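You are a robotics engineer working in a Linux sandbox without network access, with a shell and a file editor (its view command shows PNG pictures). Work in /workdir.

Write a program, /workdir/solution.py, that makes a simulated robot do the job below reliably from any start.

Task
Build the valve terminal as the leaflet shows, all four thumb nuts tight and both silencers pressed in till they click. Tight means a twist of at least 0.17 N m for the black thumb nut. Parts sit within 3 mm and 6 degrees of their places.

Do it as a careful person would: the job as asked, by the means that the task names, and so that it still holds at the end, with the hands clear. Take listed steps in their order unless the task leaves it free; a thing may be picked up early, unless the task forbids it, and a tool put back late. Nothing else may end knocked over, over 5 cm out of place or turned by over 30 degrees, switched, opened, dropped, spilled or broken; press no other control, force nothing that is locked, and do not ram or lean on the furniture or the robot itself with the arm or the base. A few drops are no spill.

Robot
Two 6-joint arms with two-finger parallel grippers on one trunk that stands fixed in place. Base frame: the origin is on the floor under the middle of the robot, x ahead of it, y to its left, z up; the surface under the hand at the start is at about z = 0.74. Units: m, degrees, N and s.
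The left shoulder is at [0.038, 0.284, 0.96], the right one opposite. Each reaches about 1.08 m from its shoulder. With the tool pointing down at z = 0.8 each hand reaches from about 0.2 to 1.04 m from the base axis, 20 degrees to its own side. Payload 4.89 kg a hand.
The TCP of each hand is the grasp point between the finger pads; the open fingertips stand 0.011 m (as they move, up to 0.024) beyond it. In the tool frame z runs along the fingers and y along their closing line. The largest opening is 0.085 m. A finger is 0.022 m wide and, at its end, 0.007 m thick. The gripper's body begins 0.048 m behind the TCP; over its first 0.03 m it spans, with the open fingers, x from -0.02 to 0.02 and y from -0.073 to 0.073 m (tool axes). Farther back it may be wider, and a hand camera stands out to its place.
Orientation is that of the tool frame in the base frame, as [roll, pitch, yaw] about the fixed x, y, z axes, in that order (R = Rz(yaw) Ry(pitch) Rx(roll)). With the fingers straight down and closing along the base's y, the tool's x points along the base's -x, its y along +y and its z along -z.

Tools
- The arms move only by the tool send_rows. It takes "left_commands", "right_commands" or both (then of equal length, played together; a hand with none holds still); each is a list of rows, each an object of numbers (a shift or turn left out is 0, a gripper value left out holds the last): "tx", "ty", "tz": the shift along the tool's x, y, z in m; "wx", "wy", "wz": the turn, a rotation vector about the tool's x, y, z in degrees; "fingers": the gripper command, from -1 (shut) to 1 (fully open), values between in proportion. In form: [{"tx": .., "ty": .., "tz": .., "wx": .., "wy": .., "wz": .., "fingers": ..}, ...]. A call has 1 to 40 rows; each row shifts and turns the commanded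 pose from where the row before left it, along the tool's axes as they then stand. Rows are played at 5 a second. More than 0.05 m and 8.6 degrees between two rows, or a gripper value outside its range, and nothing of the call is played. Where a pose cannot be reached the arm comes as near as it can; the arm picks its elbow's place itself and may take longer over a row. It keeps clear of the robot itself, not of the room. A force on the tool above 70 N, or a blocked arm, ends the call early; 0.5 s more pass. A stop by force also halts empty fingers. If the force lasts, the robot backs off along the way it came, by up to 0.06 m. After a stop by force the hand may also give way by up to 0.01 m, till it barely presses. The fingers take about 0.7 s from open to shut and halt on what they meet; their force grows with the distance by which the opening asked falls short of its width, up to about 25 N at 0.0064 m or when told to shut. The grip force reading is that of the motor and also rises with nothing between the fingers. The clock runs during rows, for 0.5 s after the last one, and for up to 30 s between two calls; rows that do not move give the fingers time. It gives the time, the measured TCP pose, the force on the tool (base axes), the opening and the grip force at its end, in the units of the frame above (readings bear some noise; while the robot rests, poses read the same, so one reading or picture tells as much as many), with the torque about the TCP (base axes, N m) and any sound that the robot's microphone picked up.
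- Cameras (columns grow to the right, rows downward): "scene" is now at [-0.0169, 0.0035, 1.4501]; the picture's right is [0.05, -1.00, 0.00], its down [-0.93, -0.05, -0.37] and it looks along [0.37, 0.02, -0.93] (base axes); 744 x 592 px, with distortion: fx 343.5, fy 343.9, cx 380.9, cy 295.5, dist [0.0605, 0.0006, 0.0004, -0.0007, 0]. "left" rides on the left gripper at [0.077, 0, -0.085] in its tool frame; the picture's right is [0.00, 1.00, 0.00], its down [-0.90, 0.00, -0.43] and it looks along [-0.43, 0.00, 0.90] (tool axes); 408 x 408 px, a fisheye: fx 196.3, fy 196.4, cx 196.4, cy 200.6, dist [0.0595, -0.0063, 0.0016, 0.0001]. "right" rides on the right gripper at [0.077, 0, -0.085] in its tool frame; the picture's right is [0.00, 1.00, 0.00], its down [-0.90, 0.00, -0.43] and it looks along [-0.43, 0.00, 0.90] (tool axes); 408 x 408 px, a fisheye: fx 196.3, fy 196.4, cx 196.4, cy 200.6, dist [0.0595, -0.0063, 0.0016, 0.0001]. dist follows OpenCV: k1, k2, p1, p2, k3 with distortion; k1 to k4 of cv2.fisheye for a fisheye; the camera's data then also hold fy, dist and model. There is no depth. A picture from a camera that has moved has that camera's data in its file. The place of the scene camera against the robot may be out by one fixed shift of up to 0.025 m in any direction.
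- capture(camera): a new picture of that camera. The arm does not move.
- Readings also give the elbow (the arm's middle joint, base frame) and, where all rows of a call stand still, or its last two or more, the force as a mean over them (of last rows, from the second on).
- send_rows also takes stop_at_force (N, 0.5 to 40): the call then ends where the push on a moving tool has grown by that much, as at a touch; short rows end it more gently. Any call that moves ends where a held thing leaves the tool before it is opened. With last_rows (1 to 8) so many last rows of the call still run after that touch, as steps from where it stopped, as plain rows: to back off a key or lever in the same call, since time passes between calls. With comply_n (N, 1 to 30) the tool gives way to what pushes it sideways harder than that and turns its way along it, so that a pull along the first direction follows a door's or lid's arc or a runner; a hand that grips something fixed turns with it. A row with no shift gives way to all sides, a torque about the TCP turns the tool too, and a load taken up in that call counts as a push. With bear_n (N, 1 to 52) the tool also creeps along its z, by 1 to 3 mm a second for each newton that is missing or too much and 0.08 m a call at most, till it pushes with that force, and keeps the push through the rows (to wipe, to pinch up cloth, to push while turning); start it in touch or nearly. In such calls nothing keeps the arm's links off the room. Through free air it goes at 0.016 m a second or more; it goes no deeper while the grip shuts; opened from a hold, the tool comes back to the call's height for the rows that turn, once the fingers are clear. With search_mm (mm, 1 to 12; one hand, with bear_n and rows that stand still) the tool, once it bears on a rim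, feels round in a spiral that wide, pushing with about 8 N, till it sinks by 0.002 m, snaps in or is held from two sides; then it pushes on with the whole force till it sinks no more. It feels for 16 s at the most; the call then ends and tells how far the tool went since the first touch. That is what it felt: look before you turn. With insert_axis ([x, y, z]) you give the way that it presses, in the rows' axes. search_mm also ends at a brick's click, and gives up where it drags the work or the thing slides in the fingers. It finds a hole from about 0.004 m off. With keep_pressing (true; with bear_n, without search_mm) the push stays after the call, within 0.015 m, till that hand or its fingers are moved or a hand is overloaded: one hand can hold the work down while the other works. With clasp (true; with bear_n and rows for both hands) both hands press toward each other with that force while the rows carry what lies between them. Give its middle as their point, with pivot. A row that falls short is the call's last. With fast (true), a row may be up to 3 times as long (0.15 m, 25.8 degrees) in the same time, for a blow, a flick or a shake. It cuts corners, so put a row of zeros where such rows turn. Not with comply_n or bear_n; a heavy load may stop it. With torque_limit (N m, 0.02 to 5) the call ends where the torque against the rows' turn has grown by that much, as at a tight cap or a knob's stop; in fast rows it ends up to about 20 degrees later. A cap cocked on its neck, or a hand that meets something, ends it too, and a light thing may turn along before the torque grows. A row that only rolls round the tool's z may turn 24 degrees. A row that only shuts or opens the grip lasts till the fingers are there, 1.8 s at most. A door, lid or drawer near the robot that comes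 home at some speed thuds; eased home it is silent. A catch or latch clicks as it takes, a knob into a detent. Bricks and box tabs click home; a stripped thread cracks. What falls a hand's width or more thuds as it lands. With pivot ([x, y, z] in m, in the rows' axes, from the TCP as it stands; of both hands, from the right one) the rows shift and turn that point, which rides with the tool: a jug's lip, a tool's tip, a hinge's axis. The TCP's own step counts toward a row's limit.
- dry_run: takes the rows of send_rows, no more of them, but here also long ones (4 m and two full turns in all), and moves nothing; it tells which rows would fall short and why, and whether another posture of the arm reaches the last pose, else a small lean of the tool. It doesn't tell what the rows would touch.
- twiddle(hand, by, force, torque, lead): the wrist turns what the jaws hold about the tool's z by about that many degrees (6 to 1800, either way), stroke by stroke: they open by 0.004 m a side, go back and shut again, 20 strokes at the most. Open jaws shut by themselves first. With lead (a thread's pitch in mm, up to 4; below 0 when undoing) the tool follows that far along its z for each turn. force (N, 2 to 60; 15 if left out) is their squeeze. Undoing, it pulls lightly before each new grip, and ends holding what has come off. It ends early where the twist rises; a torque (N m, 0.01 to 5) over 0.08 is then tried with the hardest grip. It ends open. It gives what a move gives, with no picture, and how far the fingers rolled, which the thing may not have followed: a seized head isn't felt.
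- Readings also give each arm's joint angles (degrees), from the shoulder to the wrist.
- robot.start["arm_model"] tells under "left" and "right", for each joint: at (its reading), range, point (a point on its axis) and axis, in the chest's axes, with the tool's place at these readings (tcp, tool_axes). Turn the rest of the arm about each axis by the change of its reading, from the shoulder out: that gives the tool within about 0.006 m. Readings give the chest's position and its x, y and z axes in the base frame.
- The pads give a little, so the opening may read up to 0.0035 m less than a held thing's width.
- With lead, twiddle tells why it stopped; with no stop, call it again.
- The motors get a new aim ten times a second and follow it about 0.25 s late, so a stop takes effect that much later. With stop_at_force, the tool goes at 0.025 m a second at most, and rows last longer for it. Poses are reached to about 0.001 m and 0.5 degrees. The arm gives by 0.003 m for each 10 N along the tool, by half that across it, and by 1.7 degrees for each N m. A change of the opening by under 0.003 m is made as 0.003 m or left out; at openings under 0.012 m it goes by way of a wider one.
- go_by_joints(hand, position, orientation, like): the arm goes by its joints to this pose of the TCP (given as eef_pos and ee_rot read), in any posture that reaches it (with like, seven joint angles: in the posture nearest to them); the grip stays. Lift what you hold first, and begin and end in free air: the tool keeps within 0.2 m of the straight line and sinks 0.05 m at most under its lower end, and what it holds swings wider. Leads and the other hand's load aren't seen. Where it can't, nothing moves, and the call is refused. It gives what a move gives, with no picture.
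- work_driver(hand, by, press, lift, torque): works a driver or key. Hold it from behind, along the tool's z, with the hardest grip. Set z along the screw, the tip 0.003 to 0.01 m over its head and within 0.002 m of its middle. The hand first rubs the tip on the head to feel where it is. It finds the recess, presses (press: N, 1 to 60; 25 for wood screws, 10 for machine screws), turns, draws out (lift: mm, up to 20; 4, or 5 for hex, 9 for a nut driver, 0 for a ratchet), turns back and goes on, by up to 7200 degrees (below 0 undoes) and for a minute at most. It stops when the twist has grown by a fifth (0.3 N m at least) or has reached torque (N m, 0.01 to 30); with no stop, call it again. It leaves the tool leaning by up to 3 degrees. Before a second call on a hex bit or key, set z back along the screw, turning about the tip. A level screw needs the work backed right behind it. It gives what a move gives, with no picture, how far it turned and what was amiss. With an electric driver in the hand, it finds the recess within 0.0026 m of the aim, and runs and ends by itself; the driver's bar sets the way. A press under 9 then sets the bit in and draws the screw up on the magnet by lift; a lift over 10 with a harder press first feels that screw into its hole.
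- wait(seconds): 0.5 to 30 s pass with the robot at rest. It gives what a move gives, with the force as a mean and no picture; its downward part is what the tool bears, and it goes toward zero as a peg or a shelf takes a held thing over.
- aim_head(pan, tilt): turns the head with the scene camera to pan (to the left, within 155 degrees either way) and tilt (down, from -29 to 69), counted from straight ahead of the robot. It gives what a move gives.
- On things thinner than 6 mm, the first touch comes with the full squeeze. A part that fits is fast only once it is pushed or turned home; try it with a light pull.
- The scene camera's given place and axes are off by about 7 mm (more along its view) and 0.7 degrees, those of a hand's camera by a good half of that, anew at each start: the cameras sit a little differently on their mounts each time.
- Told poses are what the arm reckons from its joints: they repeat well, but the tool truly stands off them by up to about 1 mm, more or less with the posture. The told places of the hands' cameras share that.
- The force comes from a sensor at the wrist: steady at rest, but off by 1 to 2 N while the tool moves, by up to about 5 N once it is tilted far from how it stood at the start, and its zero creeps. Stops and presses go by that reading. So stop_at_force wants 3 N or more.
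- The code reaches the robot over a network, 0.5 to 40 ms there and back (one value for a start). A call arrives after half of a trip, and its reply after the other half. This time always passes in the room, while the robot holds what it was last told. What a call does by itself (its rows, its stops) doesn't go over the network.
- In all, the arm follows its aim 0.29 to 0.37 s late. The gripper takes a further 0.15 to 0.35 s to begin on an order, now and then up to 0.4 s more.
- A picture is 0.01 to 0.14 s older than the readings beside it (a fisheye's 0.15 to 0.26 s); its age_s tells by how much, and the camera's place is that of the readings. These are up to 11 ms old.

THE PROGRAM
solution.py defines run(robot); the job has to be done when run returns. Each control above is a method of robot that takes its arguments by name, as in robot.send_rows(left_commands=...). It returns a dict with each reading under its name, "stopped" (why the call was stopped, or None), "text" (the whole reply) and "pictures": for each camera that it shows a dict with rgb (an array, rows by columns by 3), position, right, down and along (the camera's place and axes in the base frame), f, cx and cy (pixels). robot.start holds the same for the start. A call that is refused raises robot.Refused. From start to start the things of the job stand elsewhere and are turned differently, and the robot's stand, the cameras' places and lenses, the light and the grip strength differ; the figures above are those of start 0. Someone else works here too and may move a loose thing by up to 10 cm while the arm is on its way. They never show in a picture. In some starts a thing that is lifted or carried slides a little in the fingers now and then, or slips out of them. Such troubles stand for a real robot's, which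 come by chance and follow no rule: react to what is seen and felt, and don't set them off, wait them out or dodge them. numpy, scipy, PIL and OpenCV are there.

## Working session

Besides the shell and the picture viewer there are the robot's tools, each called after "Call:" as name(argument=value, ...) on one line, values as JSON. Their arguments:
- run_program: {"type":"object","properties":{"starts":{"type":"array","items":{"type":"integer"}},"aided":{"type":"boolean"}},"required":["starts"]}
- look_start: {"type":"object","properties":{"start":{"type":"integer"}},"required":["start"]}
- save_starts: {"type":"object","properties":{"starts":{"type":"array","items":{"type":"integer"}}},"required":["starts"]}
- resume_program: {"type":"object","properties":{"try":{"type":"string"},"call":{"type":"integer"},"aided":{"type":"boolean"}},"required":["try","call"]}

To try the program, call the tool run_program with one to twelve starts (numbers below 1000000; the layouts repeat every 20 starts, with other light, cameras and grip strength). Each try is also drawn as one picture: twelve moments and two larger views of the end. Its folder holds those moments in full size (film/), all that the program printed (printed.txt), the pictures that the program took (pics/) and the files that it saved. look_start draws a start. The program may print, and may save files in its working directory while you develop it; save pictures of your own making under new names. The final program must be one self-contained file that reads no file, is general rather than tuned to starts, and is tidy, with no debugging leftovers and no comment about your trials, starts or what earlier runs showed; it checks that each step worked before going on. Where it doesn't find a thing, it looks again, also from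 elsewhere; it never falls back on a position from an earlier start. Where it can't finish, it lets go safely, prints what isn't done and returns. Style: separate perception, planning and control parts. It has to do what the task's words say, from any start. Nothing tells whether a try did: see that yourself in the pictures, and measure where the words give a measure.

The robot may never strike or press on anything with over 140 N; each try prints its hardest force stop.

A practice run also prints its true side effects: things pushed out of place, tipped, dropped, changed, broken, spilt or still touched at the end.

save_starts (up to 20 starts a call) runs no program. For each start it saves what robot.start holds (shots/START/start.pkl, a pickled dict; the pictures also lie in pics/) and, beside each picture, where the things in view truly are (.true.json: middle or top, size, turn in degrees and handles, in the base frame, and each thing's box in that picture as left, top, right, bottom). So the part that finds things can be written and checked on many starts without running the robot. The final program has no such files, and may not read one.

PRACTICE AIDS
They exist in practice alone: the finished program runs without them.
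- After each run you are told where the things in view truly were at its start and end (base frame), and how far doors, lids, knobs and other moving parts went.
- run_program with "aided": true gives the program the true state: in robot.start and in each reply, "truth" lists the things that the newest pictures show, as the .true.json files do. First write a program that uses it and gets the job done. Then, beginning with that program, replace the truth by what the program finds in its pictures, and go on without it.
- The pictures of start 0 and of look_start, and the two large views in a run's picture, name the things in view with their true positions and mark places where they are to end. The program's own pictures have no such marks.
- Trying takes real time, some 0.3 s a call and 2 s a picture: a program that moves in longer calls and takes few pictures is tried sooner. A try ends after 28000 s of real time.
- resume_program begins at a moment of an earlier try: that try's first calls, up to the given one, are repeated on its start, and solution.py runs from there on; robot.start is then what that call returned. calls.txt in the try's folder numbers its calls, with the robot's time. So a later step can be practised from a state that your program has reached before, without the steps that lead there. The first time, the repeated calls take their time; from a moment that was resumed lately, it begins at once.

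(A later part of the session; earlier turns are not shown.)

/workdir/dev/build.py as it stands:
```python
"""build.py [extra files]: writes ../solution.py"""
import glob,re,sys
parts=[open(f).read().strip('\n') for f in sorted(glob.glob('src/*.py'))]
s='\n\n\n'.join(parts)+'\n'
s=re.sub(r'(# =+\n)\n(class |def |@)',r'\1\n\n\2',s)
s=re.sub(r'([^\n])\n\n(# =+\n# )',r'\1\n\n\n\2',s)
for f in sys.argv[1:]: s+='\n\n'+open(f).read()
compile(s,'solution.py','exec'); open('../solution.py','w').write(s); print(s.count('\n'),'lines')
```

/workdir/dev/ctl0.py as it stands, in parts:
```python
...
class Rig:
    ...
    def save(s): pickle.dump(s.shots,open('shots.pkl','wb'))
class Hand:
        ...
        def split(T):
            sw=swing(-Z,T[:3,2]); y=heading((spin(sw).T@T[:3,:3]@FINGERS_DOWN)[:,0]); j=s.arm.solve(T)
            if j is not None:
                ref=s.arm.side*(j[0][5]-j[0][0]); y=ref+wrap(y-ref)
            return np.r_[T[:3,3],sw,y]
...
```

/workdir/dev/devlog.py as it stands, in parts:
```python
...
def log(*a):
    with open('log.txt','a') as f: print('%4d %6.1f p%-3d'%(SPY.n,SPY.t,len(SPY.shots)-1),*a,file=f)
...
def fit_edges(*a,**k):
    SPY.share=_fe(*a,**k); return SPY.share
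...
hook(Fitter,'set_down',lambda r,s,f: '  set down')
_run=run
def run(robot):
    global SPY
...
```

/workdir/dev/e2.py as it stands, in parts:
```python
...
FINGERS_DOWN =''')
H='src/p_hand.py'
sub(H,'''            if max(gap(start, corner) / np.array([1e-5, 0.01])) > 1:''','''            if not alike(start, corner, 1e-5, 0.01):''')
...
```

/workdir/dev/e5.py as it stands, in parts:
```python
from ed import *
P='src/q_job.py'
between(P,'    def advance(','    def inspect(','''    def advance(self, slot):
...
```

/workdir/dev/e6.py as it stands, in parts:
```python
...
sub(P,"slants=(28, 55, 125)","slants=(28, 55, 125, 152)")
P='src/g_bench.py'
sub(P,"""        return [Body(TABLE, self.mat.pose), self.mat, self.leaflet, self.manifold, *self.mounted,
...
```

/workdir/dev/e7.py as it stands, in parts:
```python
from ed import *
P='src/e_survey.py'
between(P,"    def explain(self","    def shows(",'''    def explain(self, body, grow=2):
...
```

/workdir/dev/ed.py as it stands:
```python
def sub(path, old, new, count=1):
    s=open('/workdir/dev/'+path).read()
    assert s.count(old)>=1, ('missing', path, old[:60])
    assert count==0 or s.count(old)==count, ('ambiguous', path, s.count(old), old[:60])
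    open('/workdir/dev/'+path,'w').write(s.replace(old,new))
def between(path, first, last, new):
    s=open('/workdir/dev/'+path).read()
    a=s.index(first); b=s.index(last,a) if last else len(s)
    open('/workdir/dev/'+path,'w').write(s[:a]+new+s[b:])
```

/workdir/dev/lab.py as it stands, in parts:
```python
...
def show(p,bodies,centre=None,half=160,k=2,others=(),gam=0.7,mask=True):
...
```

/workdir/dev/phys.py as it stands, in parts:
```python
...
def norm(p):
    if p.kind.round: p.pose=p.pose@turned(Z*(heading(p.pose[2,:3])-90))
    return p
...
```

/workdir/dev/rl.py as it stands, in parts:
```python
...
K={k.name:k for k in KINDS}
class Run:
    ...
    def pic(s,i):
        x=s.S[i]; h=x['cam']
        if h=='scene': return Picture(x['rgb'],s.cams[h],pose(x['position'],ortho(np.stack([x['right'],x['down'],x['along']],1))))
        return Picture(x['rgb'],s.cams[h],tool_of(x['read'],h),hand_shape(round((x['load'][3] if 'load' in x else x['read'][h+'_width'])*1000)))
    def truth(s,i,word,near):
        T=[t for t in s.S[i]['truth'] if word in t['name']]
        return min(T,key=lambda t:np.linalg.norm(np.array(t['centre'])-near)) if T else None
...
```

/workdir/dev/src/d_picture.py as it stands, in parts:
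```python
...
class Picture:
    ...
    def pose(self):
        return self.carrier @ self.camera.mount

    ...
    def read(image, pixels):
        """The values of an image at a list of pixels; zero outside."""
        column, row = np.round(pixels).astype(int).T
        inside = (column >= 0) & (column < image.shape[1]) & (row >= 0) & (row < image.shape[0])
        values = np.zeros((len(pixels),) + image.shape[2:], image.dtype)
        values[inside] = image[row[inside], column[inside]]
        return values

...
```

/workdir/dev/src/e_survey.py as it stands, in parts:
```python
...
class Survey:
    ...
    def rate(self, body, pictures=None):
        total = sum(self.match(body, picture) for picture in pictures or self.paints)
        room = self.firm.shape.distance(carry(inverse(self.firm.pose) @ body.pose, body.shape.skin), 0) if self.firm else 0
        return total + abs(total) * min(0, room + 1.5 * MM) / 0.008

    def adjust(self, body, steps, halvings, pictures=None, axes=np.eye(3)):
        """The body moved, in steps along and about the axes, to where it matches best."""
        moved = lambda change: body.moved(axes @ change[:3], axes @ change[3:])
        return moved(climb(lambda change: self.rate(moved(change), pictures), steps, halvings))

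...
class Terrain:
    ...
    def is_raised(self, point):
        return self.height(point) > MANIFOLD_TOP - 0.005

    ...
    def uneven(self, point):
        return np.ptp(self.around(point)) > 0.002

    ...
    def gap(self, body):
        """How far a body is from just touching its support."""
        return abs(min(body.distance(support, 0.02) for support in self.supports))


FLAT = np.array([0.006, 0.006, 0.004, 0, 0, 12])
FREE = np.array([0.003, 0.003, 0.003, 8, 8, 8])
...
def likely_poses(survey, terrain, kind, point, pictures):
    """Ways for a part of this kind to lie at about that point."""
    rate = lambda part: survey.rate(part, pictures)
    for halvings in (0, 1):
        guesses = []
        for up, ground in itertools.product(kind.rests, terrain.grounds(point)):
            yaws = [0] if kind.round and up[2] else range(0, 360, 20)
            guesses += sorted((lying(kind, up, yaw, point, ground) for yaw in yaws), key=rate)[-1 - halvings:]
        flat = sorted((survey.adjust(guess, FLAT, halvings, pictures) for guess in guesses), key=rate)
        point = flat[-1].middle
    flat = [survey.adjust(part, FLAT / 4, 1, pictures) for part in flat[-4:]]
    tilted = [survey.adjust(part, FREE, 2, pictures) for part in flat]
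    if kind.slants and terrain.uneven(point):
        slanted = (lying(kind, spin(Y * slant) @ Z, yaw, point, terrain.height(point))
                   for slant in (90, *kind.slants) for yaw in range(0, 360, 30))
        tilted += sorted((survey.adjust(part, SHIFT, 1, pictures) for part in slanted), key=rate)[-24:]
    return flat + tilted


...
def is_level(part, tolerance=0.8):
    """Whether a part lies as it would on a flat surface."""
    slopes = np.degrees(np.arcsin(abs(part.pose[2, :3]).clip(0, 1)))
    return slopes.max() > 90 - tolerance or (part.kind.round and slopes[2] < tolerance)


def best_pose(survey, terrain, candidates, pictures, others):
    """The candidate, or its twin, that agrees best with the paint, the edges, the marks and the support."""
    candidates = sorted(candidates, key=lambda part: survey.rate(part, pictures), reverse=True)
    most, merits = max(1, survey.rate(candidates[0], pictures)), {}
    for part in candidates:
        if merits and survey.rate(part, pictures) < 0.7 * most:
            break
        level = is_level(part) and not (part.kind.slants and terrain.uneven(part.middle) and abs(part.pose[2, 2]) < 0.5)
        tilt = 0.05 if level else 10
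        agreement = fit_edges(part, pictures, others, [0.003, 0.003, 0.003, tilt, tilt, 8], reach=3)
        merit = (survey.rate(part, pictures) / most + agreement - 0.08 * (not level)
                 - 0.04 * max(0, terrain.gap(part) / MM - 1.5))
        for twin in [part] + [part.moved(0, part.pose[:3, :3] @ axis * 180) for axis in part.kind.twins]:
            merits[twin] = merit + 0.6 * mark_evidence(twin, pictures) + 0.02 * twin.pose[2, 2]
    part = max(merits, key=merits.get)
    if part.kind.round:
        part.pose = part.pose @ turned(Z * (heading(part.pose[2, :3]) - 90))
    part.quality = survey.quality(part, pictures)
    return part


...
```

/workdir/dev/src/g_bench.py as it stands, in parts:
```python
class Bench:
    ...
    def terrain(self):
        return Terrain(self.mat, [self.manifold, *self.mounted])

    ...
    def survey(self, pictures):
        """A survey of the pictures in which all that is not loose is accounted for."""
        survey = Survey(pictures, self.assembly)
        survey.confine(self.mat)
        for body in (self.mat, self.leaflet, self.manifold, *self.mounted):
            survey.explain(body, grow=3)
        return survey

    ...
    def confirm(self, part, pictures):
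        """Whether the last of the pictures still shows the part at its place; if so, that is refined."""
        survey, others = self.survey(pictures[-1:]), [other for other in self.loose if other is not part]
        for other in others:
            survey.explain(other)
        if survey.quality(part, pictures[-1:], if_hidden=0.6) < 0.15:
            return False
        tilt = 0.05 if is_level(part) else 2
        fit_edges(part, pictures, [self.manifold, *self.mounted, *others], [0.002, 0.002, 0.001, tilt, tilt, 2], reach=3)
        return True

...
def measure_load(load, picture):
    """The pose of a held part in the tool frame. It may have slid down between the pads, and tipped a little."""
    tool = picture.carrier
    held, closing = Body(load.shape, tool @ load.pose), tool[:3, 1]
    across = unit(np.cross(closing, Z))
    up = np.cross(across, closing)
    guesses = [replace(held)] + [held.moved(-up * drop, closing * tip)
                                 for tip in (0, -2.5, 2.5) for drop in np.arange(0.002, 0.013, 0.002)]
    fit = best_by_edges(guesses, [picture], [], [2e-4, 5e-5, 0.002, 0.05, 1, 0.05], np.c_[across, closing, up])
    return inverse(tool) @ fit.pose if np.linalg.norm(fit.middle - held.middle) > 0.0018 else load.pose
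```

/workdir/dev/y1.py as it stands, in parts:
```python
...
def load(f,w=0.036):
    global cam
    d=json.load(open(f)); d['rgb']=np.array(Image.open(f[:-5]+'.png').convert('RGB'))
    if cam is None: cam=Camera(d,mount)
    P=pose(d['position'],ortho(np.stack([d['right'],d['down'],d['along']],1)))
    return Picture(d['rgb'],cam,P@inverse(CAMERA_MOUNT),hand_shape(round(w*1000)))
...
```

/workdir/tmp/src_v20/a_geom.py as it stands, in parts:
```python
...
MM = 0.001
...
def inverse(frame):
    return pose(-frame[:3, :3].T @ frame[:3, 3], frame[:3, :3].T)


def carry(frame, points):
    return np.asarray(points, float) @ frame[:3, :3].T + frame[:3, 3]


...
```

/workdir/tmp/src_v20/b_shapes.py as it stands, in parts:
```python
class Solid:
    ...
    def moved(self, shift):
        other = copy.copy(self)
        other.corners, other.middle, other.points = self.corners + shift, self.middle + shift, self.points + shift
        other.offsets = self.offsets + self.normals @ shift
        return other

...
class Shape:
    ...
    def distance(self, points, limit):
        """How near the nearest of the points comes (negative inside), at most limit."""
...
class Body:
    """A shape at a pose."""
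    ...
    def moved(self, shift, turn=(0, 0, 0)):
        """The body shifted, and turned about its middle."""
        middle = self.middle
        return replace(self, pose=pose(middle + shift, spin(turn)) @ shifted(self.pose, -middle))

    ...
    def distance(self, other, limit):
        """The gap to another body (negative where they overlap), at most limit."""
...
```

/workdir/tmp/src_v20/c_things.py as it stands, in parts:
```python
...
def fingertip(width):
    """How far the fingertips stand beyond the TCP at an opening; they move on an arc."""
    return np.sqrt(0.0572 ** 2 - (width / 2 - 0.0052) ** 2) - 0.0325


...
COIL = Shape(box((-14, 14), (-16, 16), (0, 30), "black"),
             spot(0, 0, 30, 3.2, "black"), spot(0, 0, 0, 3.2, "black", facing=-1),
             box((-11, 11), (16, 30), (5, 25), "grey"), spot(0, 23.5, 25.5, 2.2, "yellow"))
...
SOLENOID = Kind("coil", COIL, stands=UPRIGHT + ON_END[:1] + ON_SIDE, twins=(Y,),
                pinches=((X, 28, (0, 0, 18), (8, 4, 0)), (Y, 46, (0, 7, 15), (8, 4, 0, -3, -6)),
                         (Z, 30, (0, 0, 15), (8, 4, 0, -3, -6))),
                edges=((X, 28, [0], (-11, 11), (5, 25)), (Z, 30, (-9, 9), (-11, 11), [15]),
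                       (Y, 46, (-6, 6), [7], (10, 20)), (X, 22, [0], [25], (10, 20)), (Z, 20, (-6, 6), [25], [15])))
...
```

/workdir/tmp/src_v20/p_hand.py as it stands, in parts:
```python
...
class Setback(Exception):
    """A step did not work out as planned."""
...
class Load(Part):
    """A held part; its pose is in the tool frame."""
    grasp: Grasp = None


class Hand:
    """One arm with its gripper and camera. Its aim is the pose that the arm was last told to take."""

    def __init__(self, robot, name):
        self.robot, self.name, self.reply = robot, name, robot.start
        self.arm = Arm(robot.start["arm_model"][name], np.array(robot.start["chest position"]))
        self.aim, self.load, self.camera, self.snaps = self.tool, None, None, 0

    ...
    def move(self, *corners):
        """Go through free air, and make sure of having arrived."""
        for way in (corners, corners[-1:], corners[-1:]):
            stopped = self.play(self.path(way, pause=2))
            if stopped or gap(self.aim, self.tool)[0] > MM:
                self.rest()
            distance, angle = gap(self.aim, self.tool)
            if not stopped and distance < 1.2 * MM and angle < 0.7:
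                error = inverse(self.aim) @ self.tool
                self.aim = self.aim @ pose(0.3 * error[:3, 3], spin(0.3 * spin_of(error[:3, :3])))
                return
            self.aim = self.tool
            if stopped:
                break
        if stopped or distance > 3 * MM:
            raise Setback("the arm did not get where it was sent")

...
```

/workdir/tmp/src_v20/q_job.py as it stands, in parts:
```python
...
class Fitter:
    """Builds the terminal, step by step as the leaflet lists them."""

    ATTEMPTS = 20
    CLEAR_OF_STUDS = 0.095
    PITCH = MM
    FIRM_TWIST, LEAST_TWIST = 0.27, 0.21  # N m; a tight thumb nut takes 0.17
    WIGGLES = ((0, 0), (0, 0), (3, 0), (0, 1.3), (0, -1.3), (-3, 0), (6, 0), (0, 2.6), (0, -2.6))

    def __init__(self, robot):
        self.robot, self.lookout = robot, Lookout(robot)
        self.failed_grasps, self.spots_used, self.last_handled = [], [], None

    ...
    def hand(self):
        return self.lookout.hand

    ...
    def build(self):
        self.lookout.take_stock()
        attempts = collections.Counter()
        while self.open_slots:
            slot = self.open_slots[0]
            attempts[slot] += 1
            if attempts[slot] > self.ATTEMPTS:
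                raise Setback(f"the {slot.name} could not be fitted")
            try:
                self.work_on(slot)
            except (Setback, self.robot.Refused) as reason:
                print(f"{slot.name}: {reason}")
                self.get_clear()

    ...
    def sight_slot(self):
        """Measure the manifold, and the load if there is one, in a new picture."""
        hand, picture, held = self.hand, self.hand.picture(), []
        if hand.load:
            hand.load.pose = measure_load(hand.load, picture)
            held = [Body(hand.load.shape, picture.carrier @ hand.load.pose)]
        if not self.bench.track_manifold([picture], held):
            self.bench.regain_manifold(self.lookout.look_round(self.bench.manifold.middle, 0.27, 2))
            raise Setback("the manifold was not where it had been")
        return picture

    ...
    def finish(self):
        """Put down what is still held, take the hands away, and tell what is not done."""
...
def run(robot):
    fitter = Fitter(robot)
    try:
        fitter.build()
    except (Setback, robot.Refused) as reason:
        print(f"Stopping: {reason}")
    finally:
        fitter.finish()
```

```bash
cd /workdir/dev; cat > /tmp/e.py <<'EOF'
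exec(open('ed.py').read())
f='src/e_survey.py'
sub(f,'''    flat = [survey.adjust(part, FLAT / 4, 1, pictures) for part in flat[-4:]]
    tilted = [survey.adjust(part, FREE, 2, pictures) for part in flat]
''','''    flat = [survey.adjust(part, FLAT / 4, 1, pictures) for part in flat[-4:]]
    tilted = [survey.adjust(part, FREE, 2, pictures) for part in flat]
    if kind is SOLENOID and terrain.is_raised(point):  # its grey plug does not stand out against the metal
        block = pose(COIL.hull[0].middle)
        tilted += [replace(part, pose=part.pose @ block @ pose(rotation=turn) @ inverse(block))
                   for part in (flat[-1], tilted[-1]) for turn in Rotation.create_group("O").as_matrix() if turn[2].sum() > 0]
''')
sub(f,'''    most, merits = max(1, survey.rate(candidates[0], pictures)), {}
''','''    most, merits = max(1, survey.rate(candidates[0], pictures)), {}
    trust_in_edges = 2.5 if terrain.is_raised(candidates[0].middle) else 1
''')
sub(f,'''        merit = (survey.rate(part, pictures) / most + agreement - 0.08 * (not level)
''','''        merit = (survey.rate(part, pictures) / most + trust_in_edges * agreement - 0.08 * (not level)
''')
EOF
python /tmp/e.py; export OMP_NUM_THREADS=1; time (python z4.py 025_start21:130 025_start21:134 025_start21:160 025_start21:191 025_start27:81 > /tmp/1.txt; python - <<'EOF'
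from scipy.spatial.transform import Rotation
import numpy as np
G=Rotation.create_group("O").as_matrix(); print(sum(t[2].sum()>0 for t in G), sorted(tuple(np.round(t[:,1]).astype(int).tolist())+tuple(np.round(abs(t[:,2])).astype(int).tolist()) for t in G if t[2].sum()>0))
EOF
); cat /tmp/1.txt
```

```text
12 [(-1, 0, 0, 0, 0, 1), (-1, 0, 0, 0, 1, 0), (0, -1, 0, 0, 0, 1), (0, -1, 0, 1, 0, 0), (0, 0, 1, 0, 1, 0), (0, 0, 1, 0, 1, 0), (0, 0, 1, 1, 0, 0), (0, 0, 1, 1, 0, 0), (0, 1, 0, 0, 0, 1), (0, 1, 0, 1, 0, 0), (1, 0, 0, 0, 0, 1), (1, 0, 0, 0, 1, 0)]
025_start21:130 solenoid coil [-20.  -7.  57.] 90 8.5s 1 peaks
    coil [-20.  -8.  55.] 92 0.4 True dist -0.9
025_start21:134 solenoid coil [-20.  -7.  57.] 90 13.8s 1 peaks
    coil [-20.  -8.  57.] 90 0.33 True dist -0.7
025_start21:160 solenoid coil [88.  3. 16.] 180 14.3s 1 peaks
    coil [88.  3. 15.] 180 0.46 True dist -0.1
025_start21:191 black thumb nut [-79. -20.  14.] 90 12.3s 1 peaks
    thumb nut [-76. -21.   9.] 19 0.43 True dist -3.4
025_start27:81 black thumb nut [-28.  -6.  14.] 90 14.9s 1 peaks
    thumb nut [-28.  -7.  13.] 89 0.57 True dist 0.4
real	1m10.808s
user	1m10.156s
sys	0m0.657s
```

View /workdir/tmp/a.png

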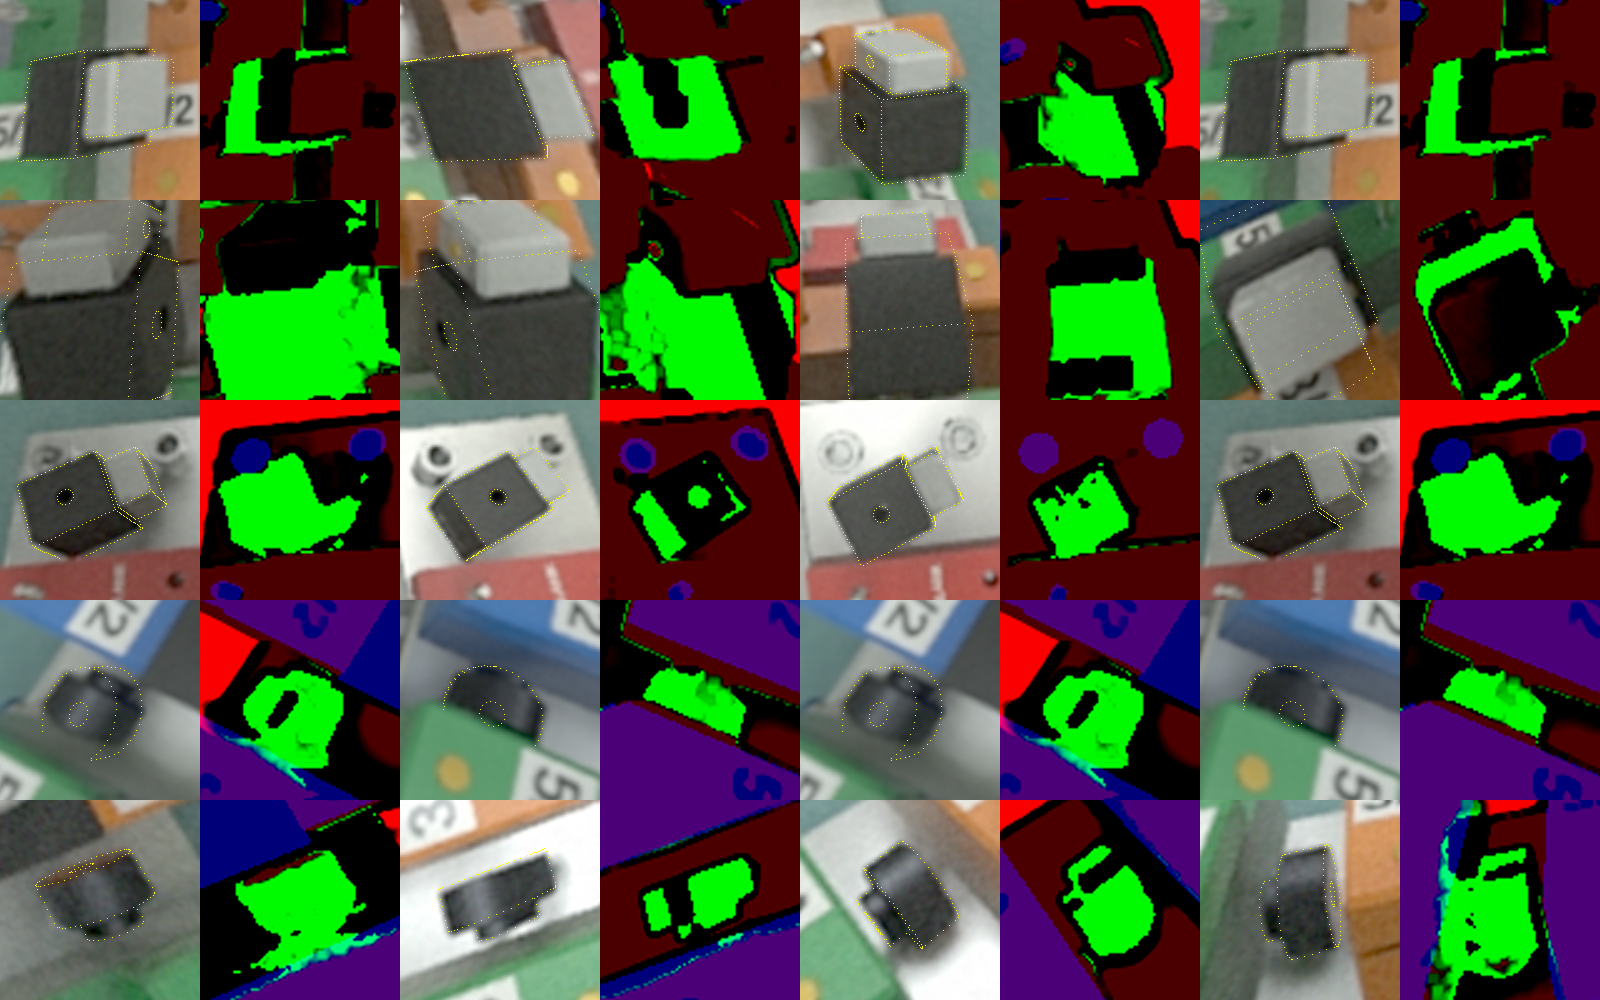

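```bash
cd /workdir/dev; cat > /tmp/e.py <<'EOF'
exec(open('ed.py').read())
f='src/e_survey.py'
between(f,'    if kind is SOLENOID and terrain.is_raised','    if kind.slants and terrain.uneven(point)','''    if kind is SOLENOID and terrain.is_raised(point):  # its grey plug does not stand out against the metal
        block = pose(COIL.hull[0].middle)
        turns = [pose(rotation=turn) for turn in Rotation.create_group("O").as_matrix() if turn[:, 2].sum() > 0]
        tilted += [replace(part, pose=part.pose @ block @ turn @ inverse(block))
                   for part in (flat[-1], tilted[-1]) for turn in turns]
''')
sub(f,'''        room = self.firm.shape.distance(carry(inverse(self.firm.pose) @ body.pose, body.shape.skin), 0) if self.firm else 0
        return total + abs(total) * min(0, room + 1.5 * MM) / 0.008
''','''        if self.firm:
            depth = -self.firm.shape.distance(carry(inverse(self.firm.pose) @ body.pose, body.shape.skin), 0)
            total -= abs(total) * max(0, depth / MM - 1.5) / 8
        return total
''')
sub('src/g_bench.py','''    guesses = [replace(held)] + [held.moved(-up * drop, closing * tip)
                                 for tip in (0, -2.5, 2.5) for drop in np.arange(0.002, 0.013, 0.002)]
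''','''    overlap = max((carry(held.pose, load.shape.corners) - carry(tool, Z * fingertip(load.grasp.width))) @ up)
    guesses = [replace(held)] + [held.moved(-up * drop, closing * tip)
                                 for tip in (0, -2.5, 2.5) for drop in np.arange(0.002, max(overlap, 0.013), 0.002)]
''')
sub('src/p_hand.py','self.aim, self.load, self.camera, self.snaps = self.tool, None, None, 0','self.aim, self.load, self.camera = self.tool, None, None\n        self.snaps = self.knocks = 0')
sub('src/p_hand.py','''            if stopped:
                break
        if stopped or distance''','''            if stopped:
                self.knocks += 1
                break
        if stopped or distance''')
sub('src/q_job.py','''                raise Setback(f"the {slot.name} could not be fitted")
''','''                raise Setback(f"the {slot.name} could not be fitted")
            if sum(hand.knocks for hand in self.lookout.hands) > self.KNOCKS:
                raise Setback("the arms keep meeting something that was not seen")
''')
sub('src/q_job.py','    ATTEMPTS = 20\n','    ATTEMPTS, KNOCKS = 20, 4\n')
sub('src/q_job.py','''    except (Setback, robot.Refused) as reason:
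        print(f"Stopping: {reason}")
    finally:
        fitter.finish()''','''    except Exception as reason:
        print(f"Stopping: {reason}")
    fitter.finish()''')
sub('devlog.py','''_run=run
''','''_bd=Fitter.build
def _build(s):
    try: _bd(s)
    except Setback: raise
    except Exception: log('CRASH',traceback.format_exc()); raise
Fitter.build=_build
_run=run
''')
EOF
python /tmp/e.py; export OMP_NUM_THREADS=1; cat > z6.py <<'EOF'
exec(open('rl.py').read())
from types import SimpleNamespace as NS
for name in sys.argv[1:]:
    r=Run(name); out=[]; tt=0
    for i,x in enumerate(r.S):
        if 'load' not in x: continue
        k,T,R,w=x['load']; r.cams[x['cam']].mount=x['mount']; p=r.pic(i); L=Load(K[k].shape,T,K[k],0,NS(width=w)); t0=time.time(); N=measure_load(L,p); tt+=time.time()-t0
        t=r.truth(i,k.split()[-1],carry(p.carrier@T,L.shape.middle)); e=lambda T:round(float(1e3*np.linalg.norm(carry(p.carrier@T,L.shape.middle)-t['centre'])),1)
        if gap(N,R)[0]>0.0005 or e(N)>3: out.append((i,k,'before',e(T),'old',e(R),'new',e(N)))
    print(name,round(tt),out,flush=True)
EOF
(python z6.py 024_start24 024_start25 024_start26 024_start37 024_start38 024_start39 024_start43 > /tmp/1.txt 2>&1 & python z6.py 023_start0 023_start16 022_start1 022_start7 025_start21 025_start30 025_start27 > /tmp/2.txt 2>&1; wait); cat /tmp/1.txt /tmp/2.txt
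```

```text
024_start24 17 [(26, 'blue valve', 'before', 18.1, 'old', 18.1, 'new', 0.8), (27, 'blue valve', 'before', 18.8, 'old', 5.4, 'new', 1.1)]
024_start25 11 [(65, 'coil', 'before', 27.2, 'old', 27.2, 'new', 12.8)]
024_start26 2 []
024_start37 5 []
024_start38 9 []
024_start39 11 []
024_start43 9 []
023_start0 8 []
023_start16 13 []
022_start1 8 []
022_start7 14 []
025_start21 8 []
025_start30 14 []
025_start27 12 []
```

```bash
cd /workdir/dev; grep -n " p6[3-9] " ../runs/024_start25/log.txt | cut -c1-170; cat > /tmp/v.py <<'EOF'
exec(open('rl.py').read())
from types import SimpleNamespace as NS
from PIL import Image
r=Run('024_start25'); i=65; x=r.S[i]; k,T,R,w=x['load']; r.cams[x['cam']].mount=x['mount']; p=r.pic(i); L=Load(K[k].shape,T,K[k],0,NS(width=w)); N=measure_load(L,p)
print([(t['name'],t['centre'],t['tilt']) for t in x['truth'] if 'coil' in t['name']],carry(p.carrier@T,L.shape.middle),carry(p.carrier@N,L.shape.middle))
c=carry(p.carrier@T,L.shape.middle)
Image.fromarray(np.hstack([show(p,[Body(L.shape,p.carrier@q)],c,half=110,k=2.5,mask=False) for q in (T,N)])).save('../tmp/a.png')
EOF
python /tmp/v.py
```

```text
98: 368  555.0 p63    update 2 pics, 10 loose
99: 368  555.0 p63    examined left 2 coil [0.286 0.111 0.767] tilt 0 q 0.83 [err [ 0.4 -0.3  0.1] yaw 0.1 tilt 0.0/0]
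100: 372  561.4 p63    plan left w 28 c 0.00 lean 0>0 final True [0.459 0.084 0.819]
101: 375  563.7 p64    confirm True q 0.87 coil [0.286 0.111 0.767] tilt 0 q 0.83 [err [ 0.1 -0.2  0.2] yaw 0.5 tilt 0.0/0]
102: 380  573.5 p64    took w 0.0279 f 35.0
103: 390  586.4 p65    load d [0. 0. 0.] [0. 0. 0.] [err [10.3 -1.  25.1] yaw 0.5 tilt 0.1/37]
104: 390  586.4 p65    track 0.59 d [-0.5 -1.3] 0.45
105: 398  595.8 p65      feel True short [-0.1 -0.  15.7] F [-1.6, -1.5, 1.0]
106: 398  595.8 p65  SETBACK something stands over the slot
107: 410  610.2 p65      feel True short [-0.6 -0.3 23.9] F [-0.6, -0.5, -1.0]
108: 412  613.0 p65    set down
109: 421  620.2 p67    update 2 pics, 10 loose
110: 432  643.2 p69    update 4 pics, 10 loose
111: 432  643.2 p69  SETBACK the coil is no longer where it was seenTraceback (most recent call last):
  File "/tmp/v.py", line 1, in <module>
    exec(open('rl.py').read())
    ~~~~^^^^^^^^^^^^^^^^^^^^^^
  File "<string>", line 1, in <module>
  File "<string>", line 4, in <module>
ModuleNotFoundError: No module named 'viz'
```

View /workdir/tmp/a.png

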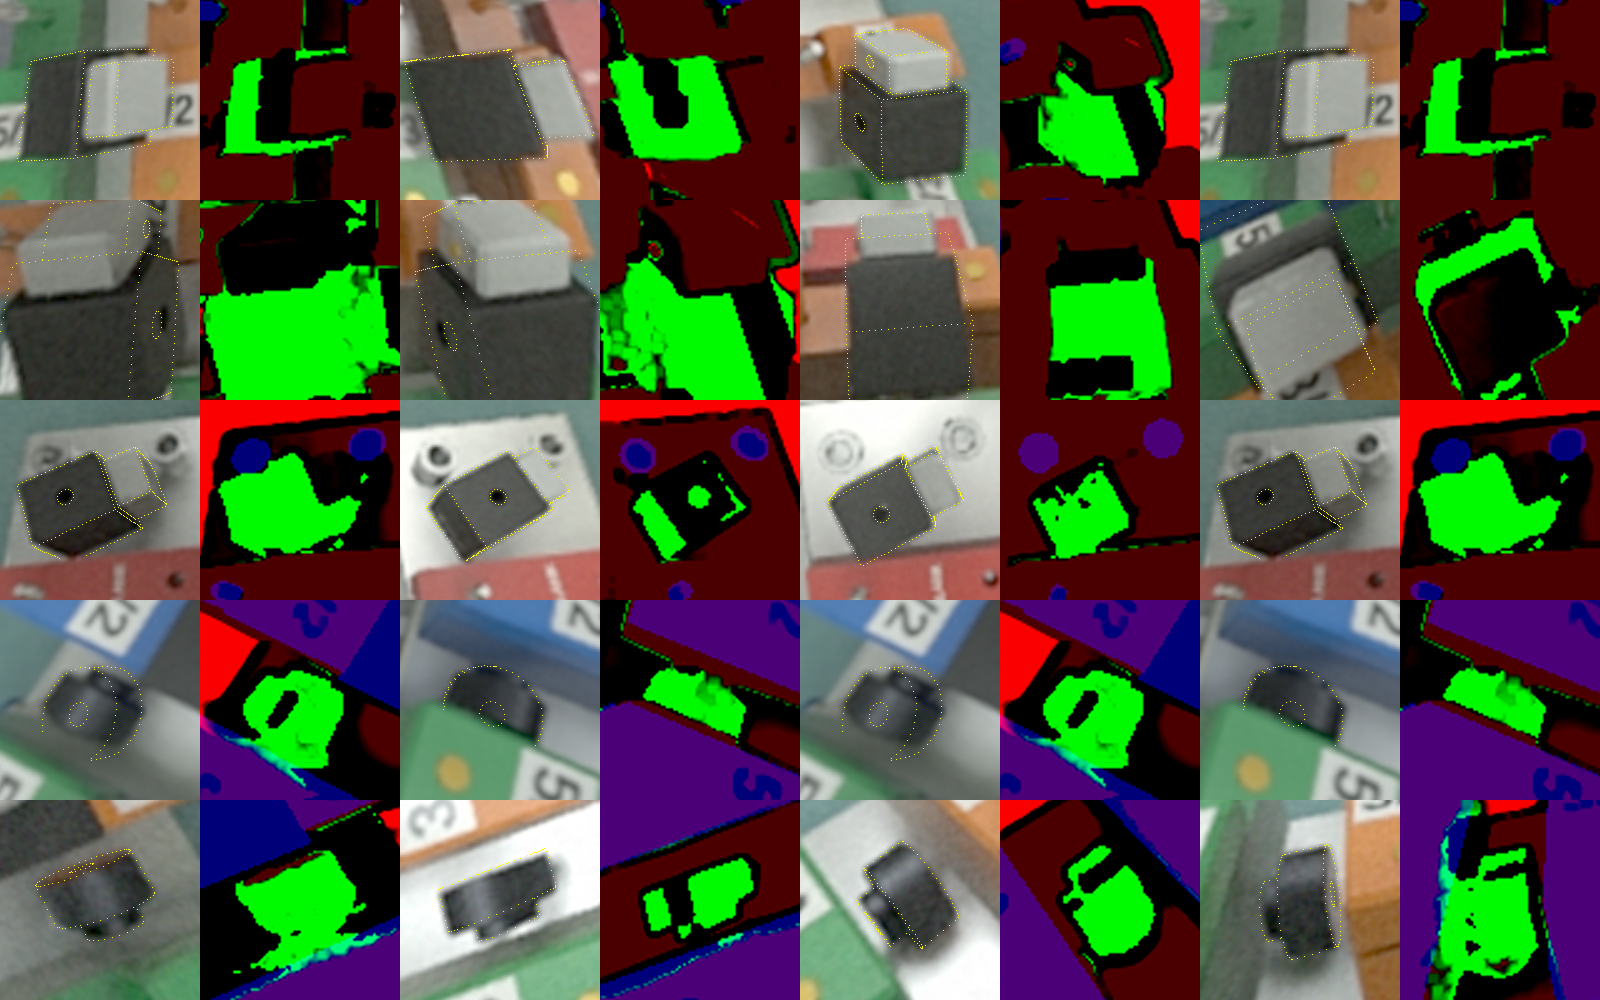

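```bash
cd /workdir/dev; cat > /tmp/e.py <<'EOF'
exec(open('ed.py').read())
sub('src/p_hand.py','''    grasp: Grasp = None
''','''    grasp: Grasp = None

    @property
    def slide(self):
        """How far the part is from where the fingers took it."""
        return np.linalg.norm(carry(self.grasp.pose, self.middle) - self.shape.middle)
''')
sub('src/q_job.py','''            hand.load.pose = measure_load(hand.load, picture)
''','''            hand.load.pose = measure_load(hand.load, picture)
            if hand.load.slide > 0.011:
                raise Setback(f"the {hand.load.kind.name} has slid too far in the fingers")
''')
EOF
python /tmp/e.py; python build.py devlog.py; awk 'length>120{print FILENAME": "FNR}' src/*.py; cat smoke.py | head -30; python -m pyflakes --version 2>&1 | head -1
```

```text
2244 lines
src/g_bench.py: 133
def _b(s):
    s.lookout.take_stock()
    for i in (3,7,11,12): s.complete(LEAFLET_STEPS[i]); s.done.append(LEAFLET_STEPS[i])
Fitter.build=_b
python3.13: No module named pyflakes
```

```bash
cd /workdir/dev; python - <<'EOF'
exec(open('ed.py').read())
sub('src/g_bench.py','''        tilt = 0.05 if is_level(part) else 2
        fit_edges(part, pictures, [self.manifold, *self.mounted, *others], [0.002, 0.002, 0.001, tilt, tilt, 2], reach=3)
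''','''        tilt, screens = 0.05 if is_level(part) else 2, [self.manifold, *self.mounted, *others]
        fit_edges(part, pictures, screens, [0.002, 0.002, 0.001, tilt, tilt, 2], reach=3)
''')
EOF
python build.py devlog.py; grep -h END ../runs/02[345]*/log.txt; cp -r src ../tmp/src_v21; export OMP_NUM_THREADS=1; (nice -n 19 sh -c 'python ev1.py raised 025_start21 025_start22 025_start30 025_start27 025_start23 025_start28 > ../tmp/o1.txt 2>&1; python ev1.py flat 025_start33 025_start28 025_start22 025_start21 > ../tmp/o2.txt 2>&1' > /dev/null 2>&1 &) ; sleep 2; echo started
```

```text
2244 lines
1142 1759.1 p131 END real 1927 cpu 142 MB 313
1051 1656.6 p118 END real 1783 cpu 142 MB 313
1117 1792.4 p122 END real 1993 cpu 142 MB 313
1041 1625.8 p115 END real 1754 cpu 109 MB 314
1134 1758.5 p127 END real 1930 cpu 133 MB 317
1181 1864.5 p130 END real 2159 cpu 149 MB 315
1147 1785.3 p126 END real 1916 cpu 144 MB 314
1239 1881.3 p138 END real 2518 cpu 214 MB 301
1304 2062.4 p147 END real 2615 cpu 233 MB 302
 677 1137.8 p129 END real 1418 cpu 310 MB 300
 859 1538.9 p158 END real 2088 cpu 503 MB 301
1158 1854.1 p127 END real 2338 cpu 214 MB 302
1091 1742.6 p119 END real 2341 cpu 209 MB 302
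1044 1611.1 p113 END real 2218 cpu 178 MB 302
1764 3228.8 p294 END real 4065 cpu 1064 MB 394
1695 3638.0 p255 END real 4663 cpu 1329 MB 368
2290 3912.0 p314 END real 4897 cpu 929 MB 464
2201 3670.9 p275 END real 4733 cpu 824 MB 546
 431  758.6 p80  END real 1108 cpu 308 MB 302
2499 4119.2 p345 END real 5015 cpu 843 MB 664
 132  209.5 p22  END real 374 cpu 79 MB 301
started
```

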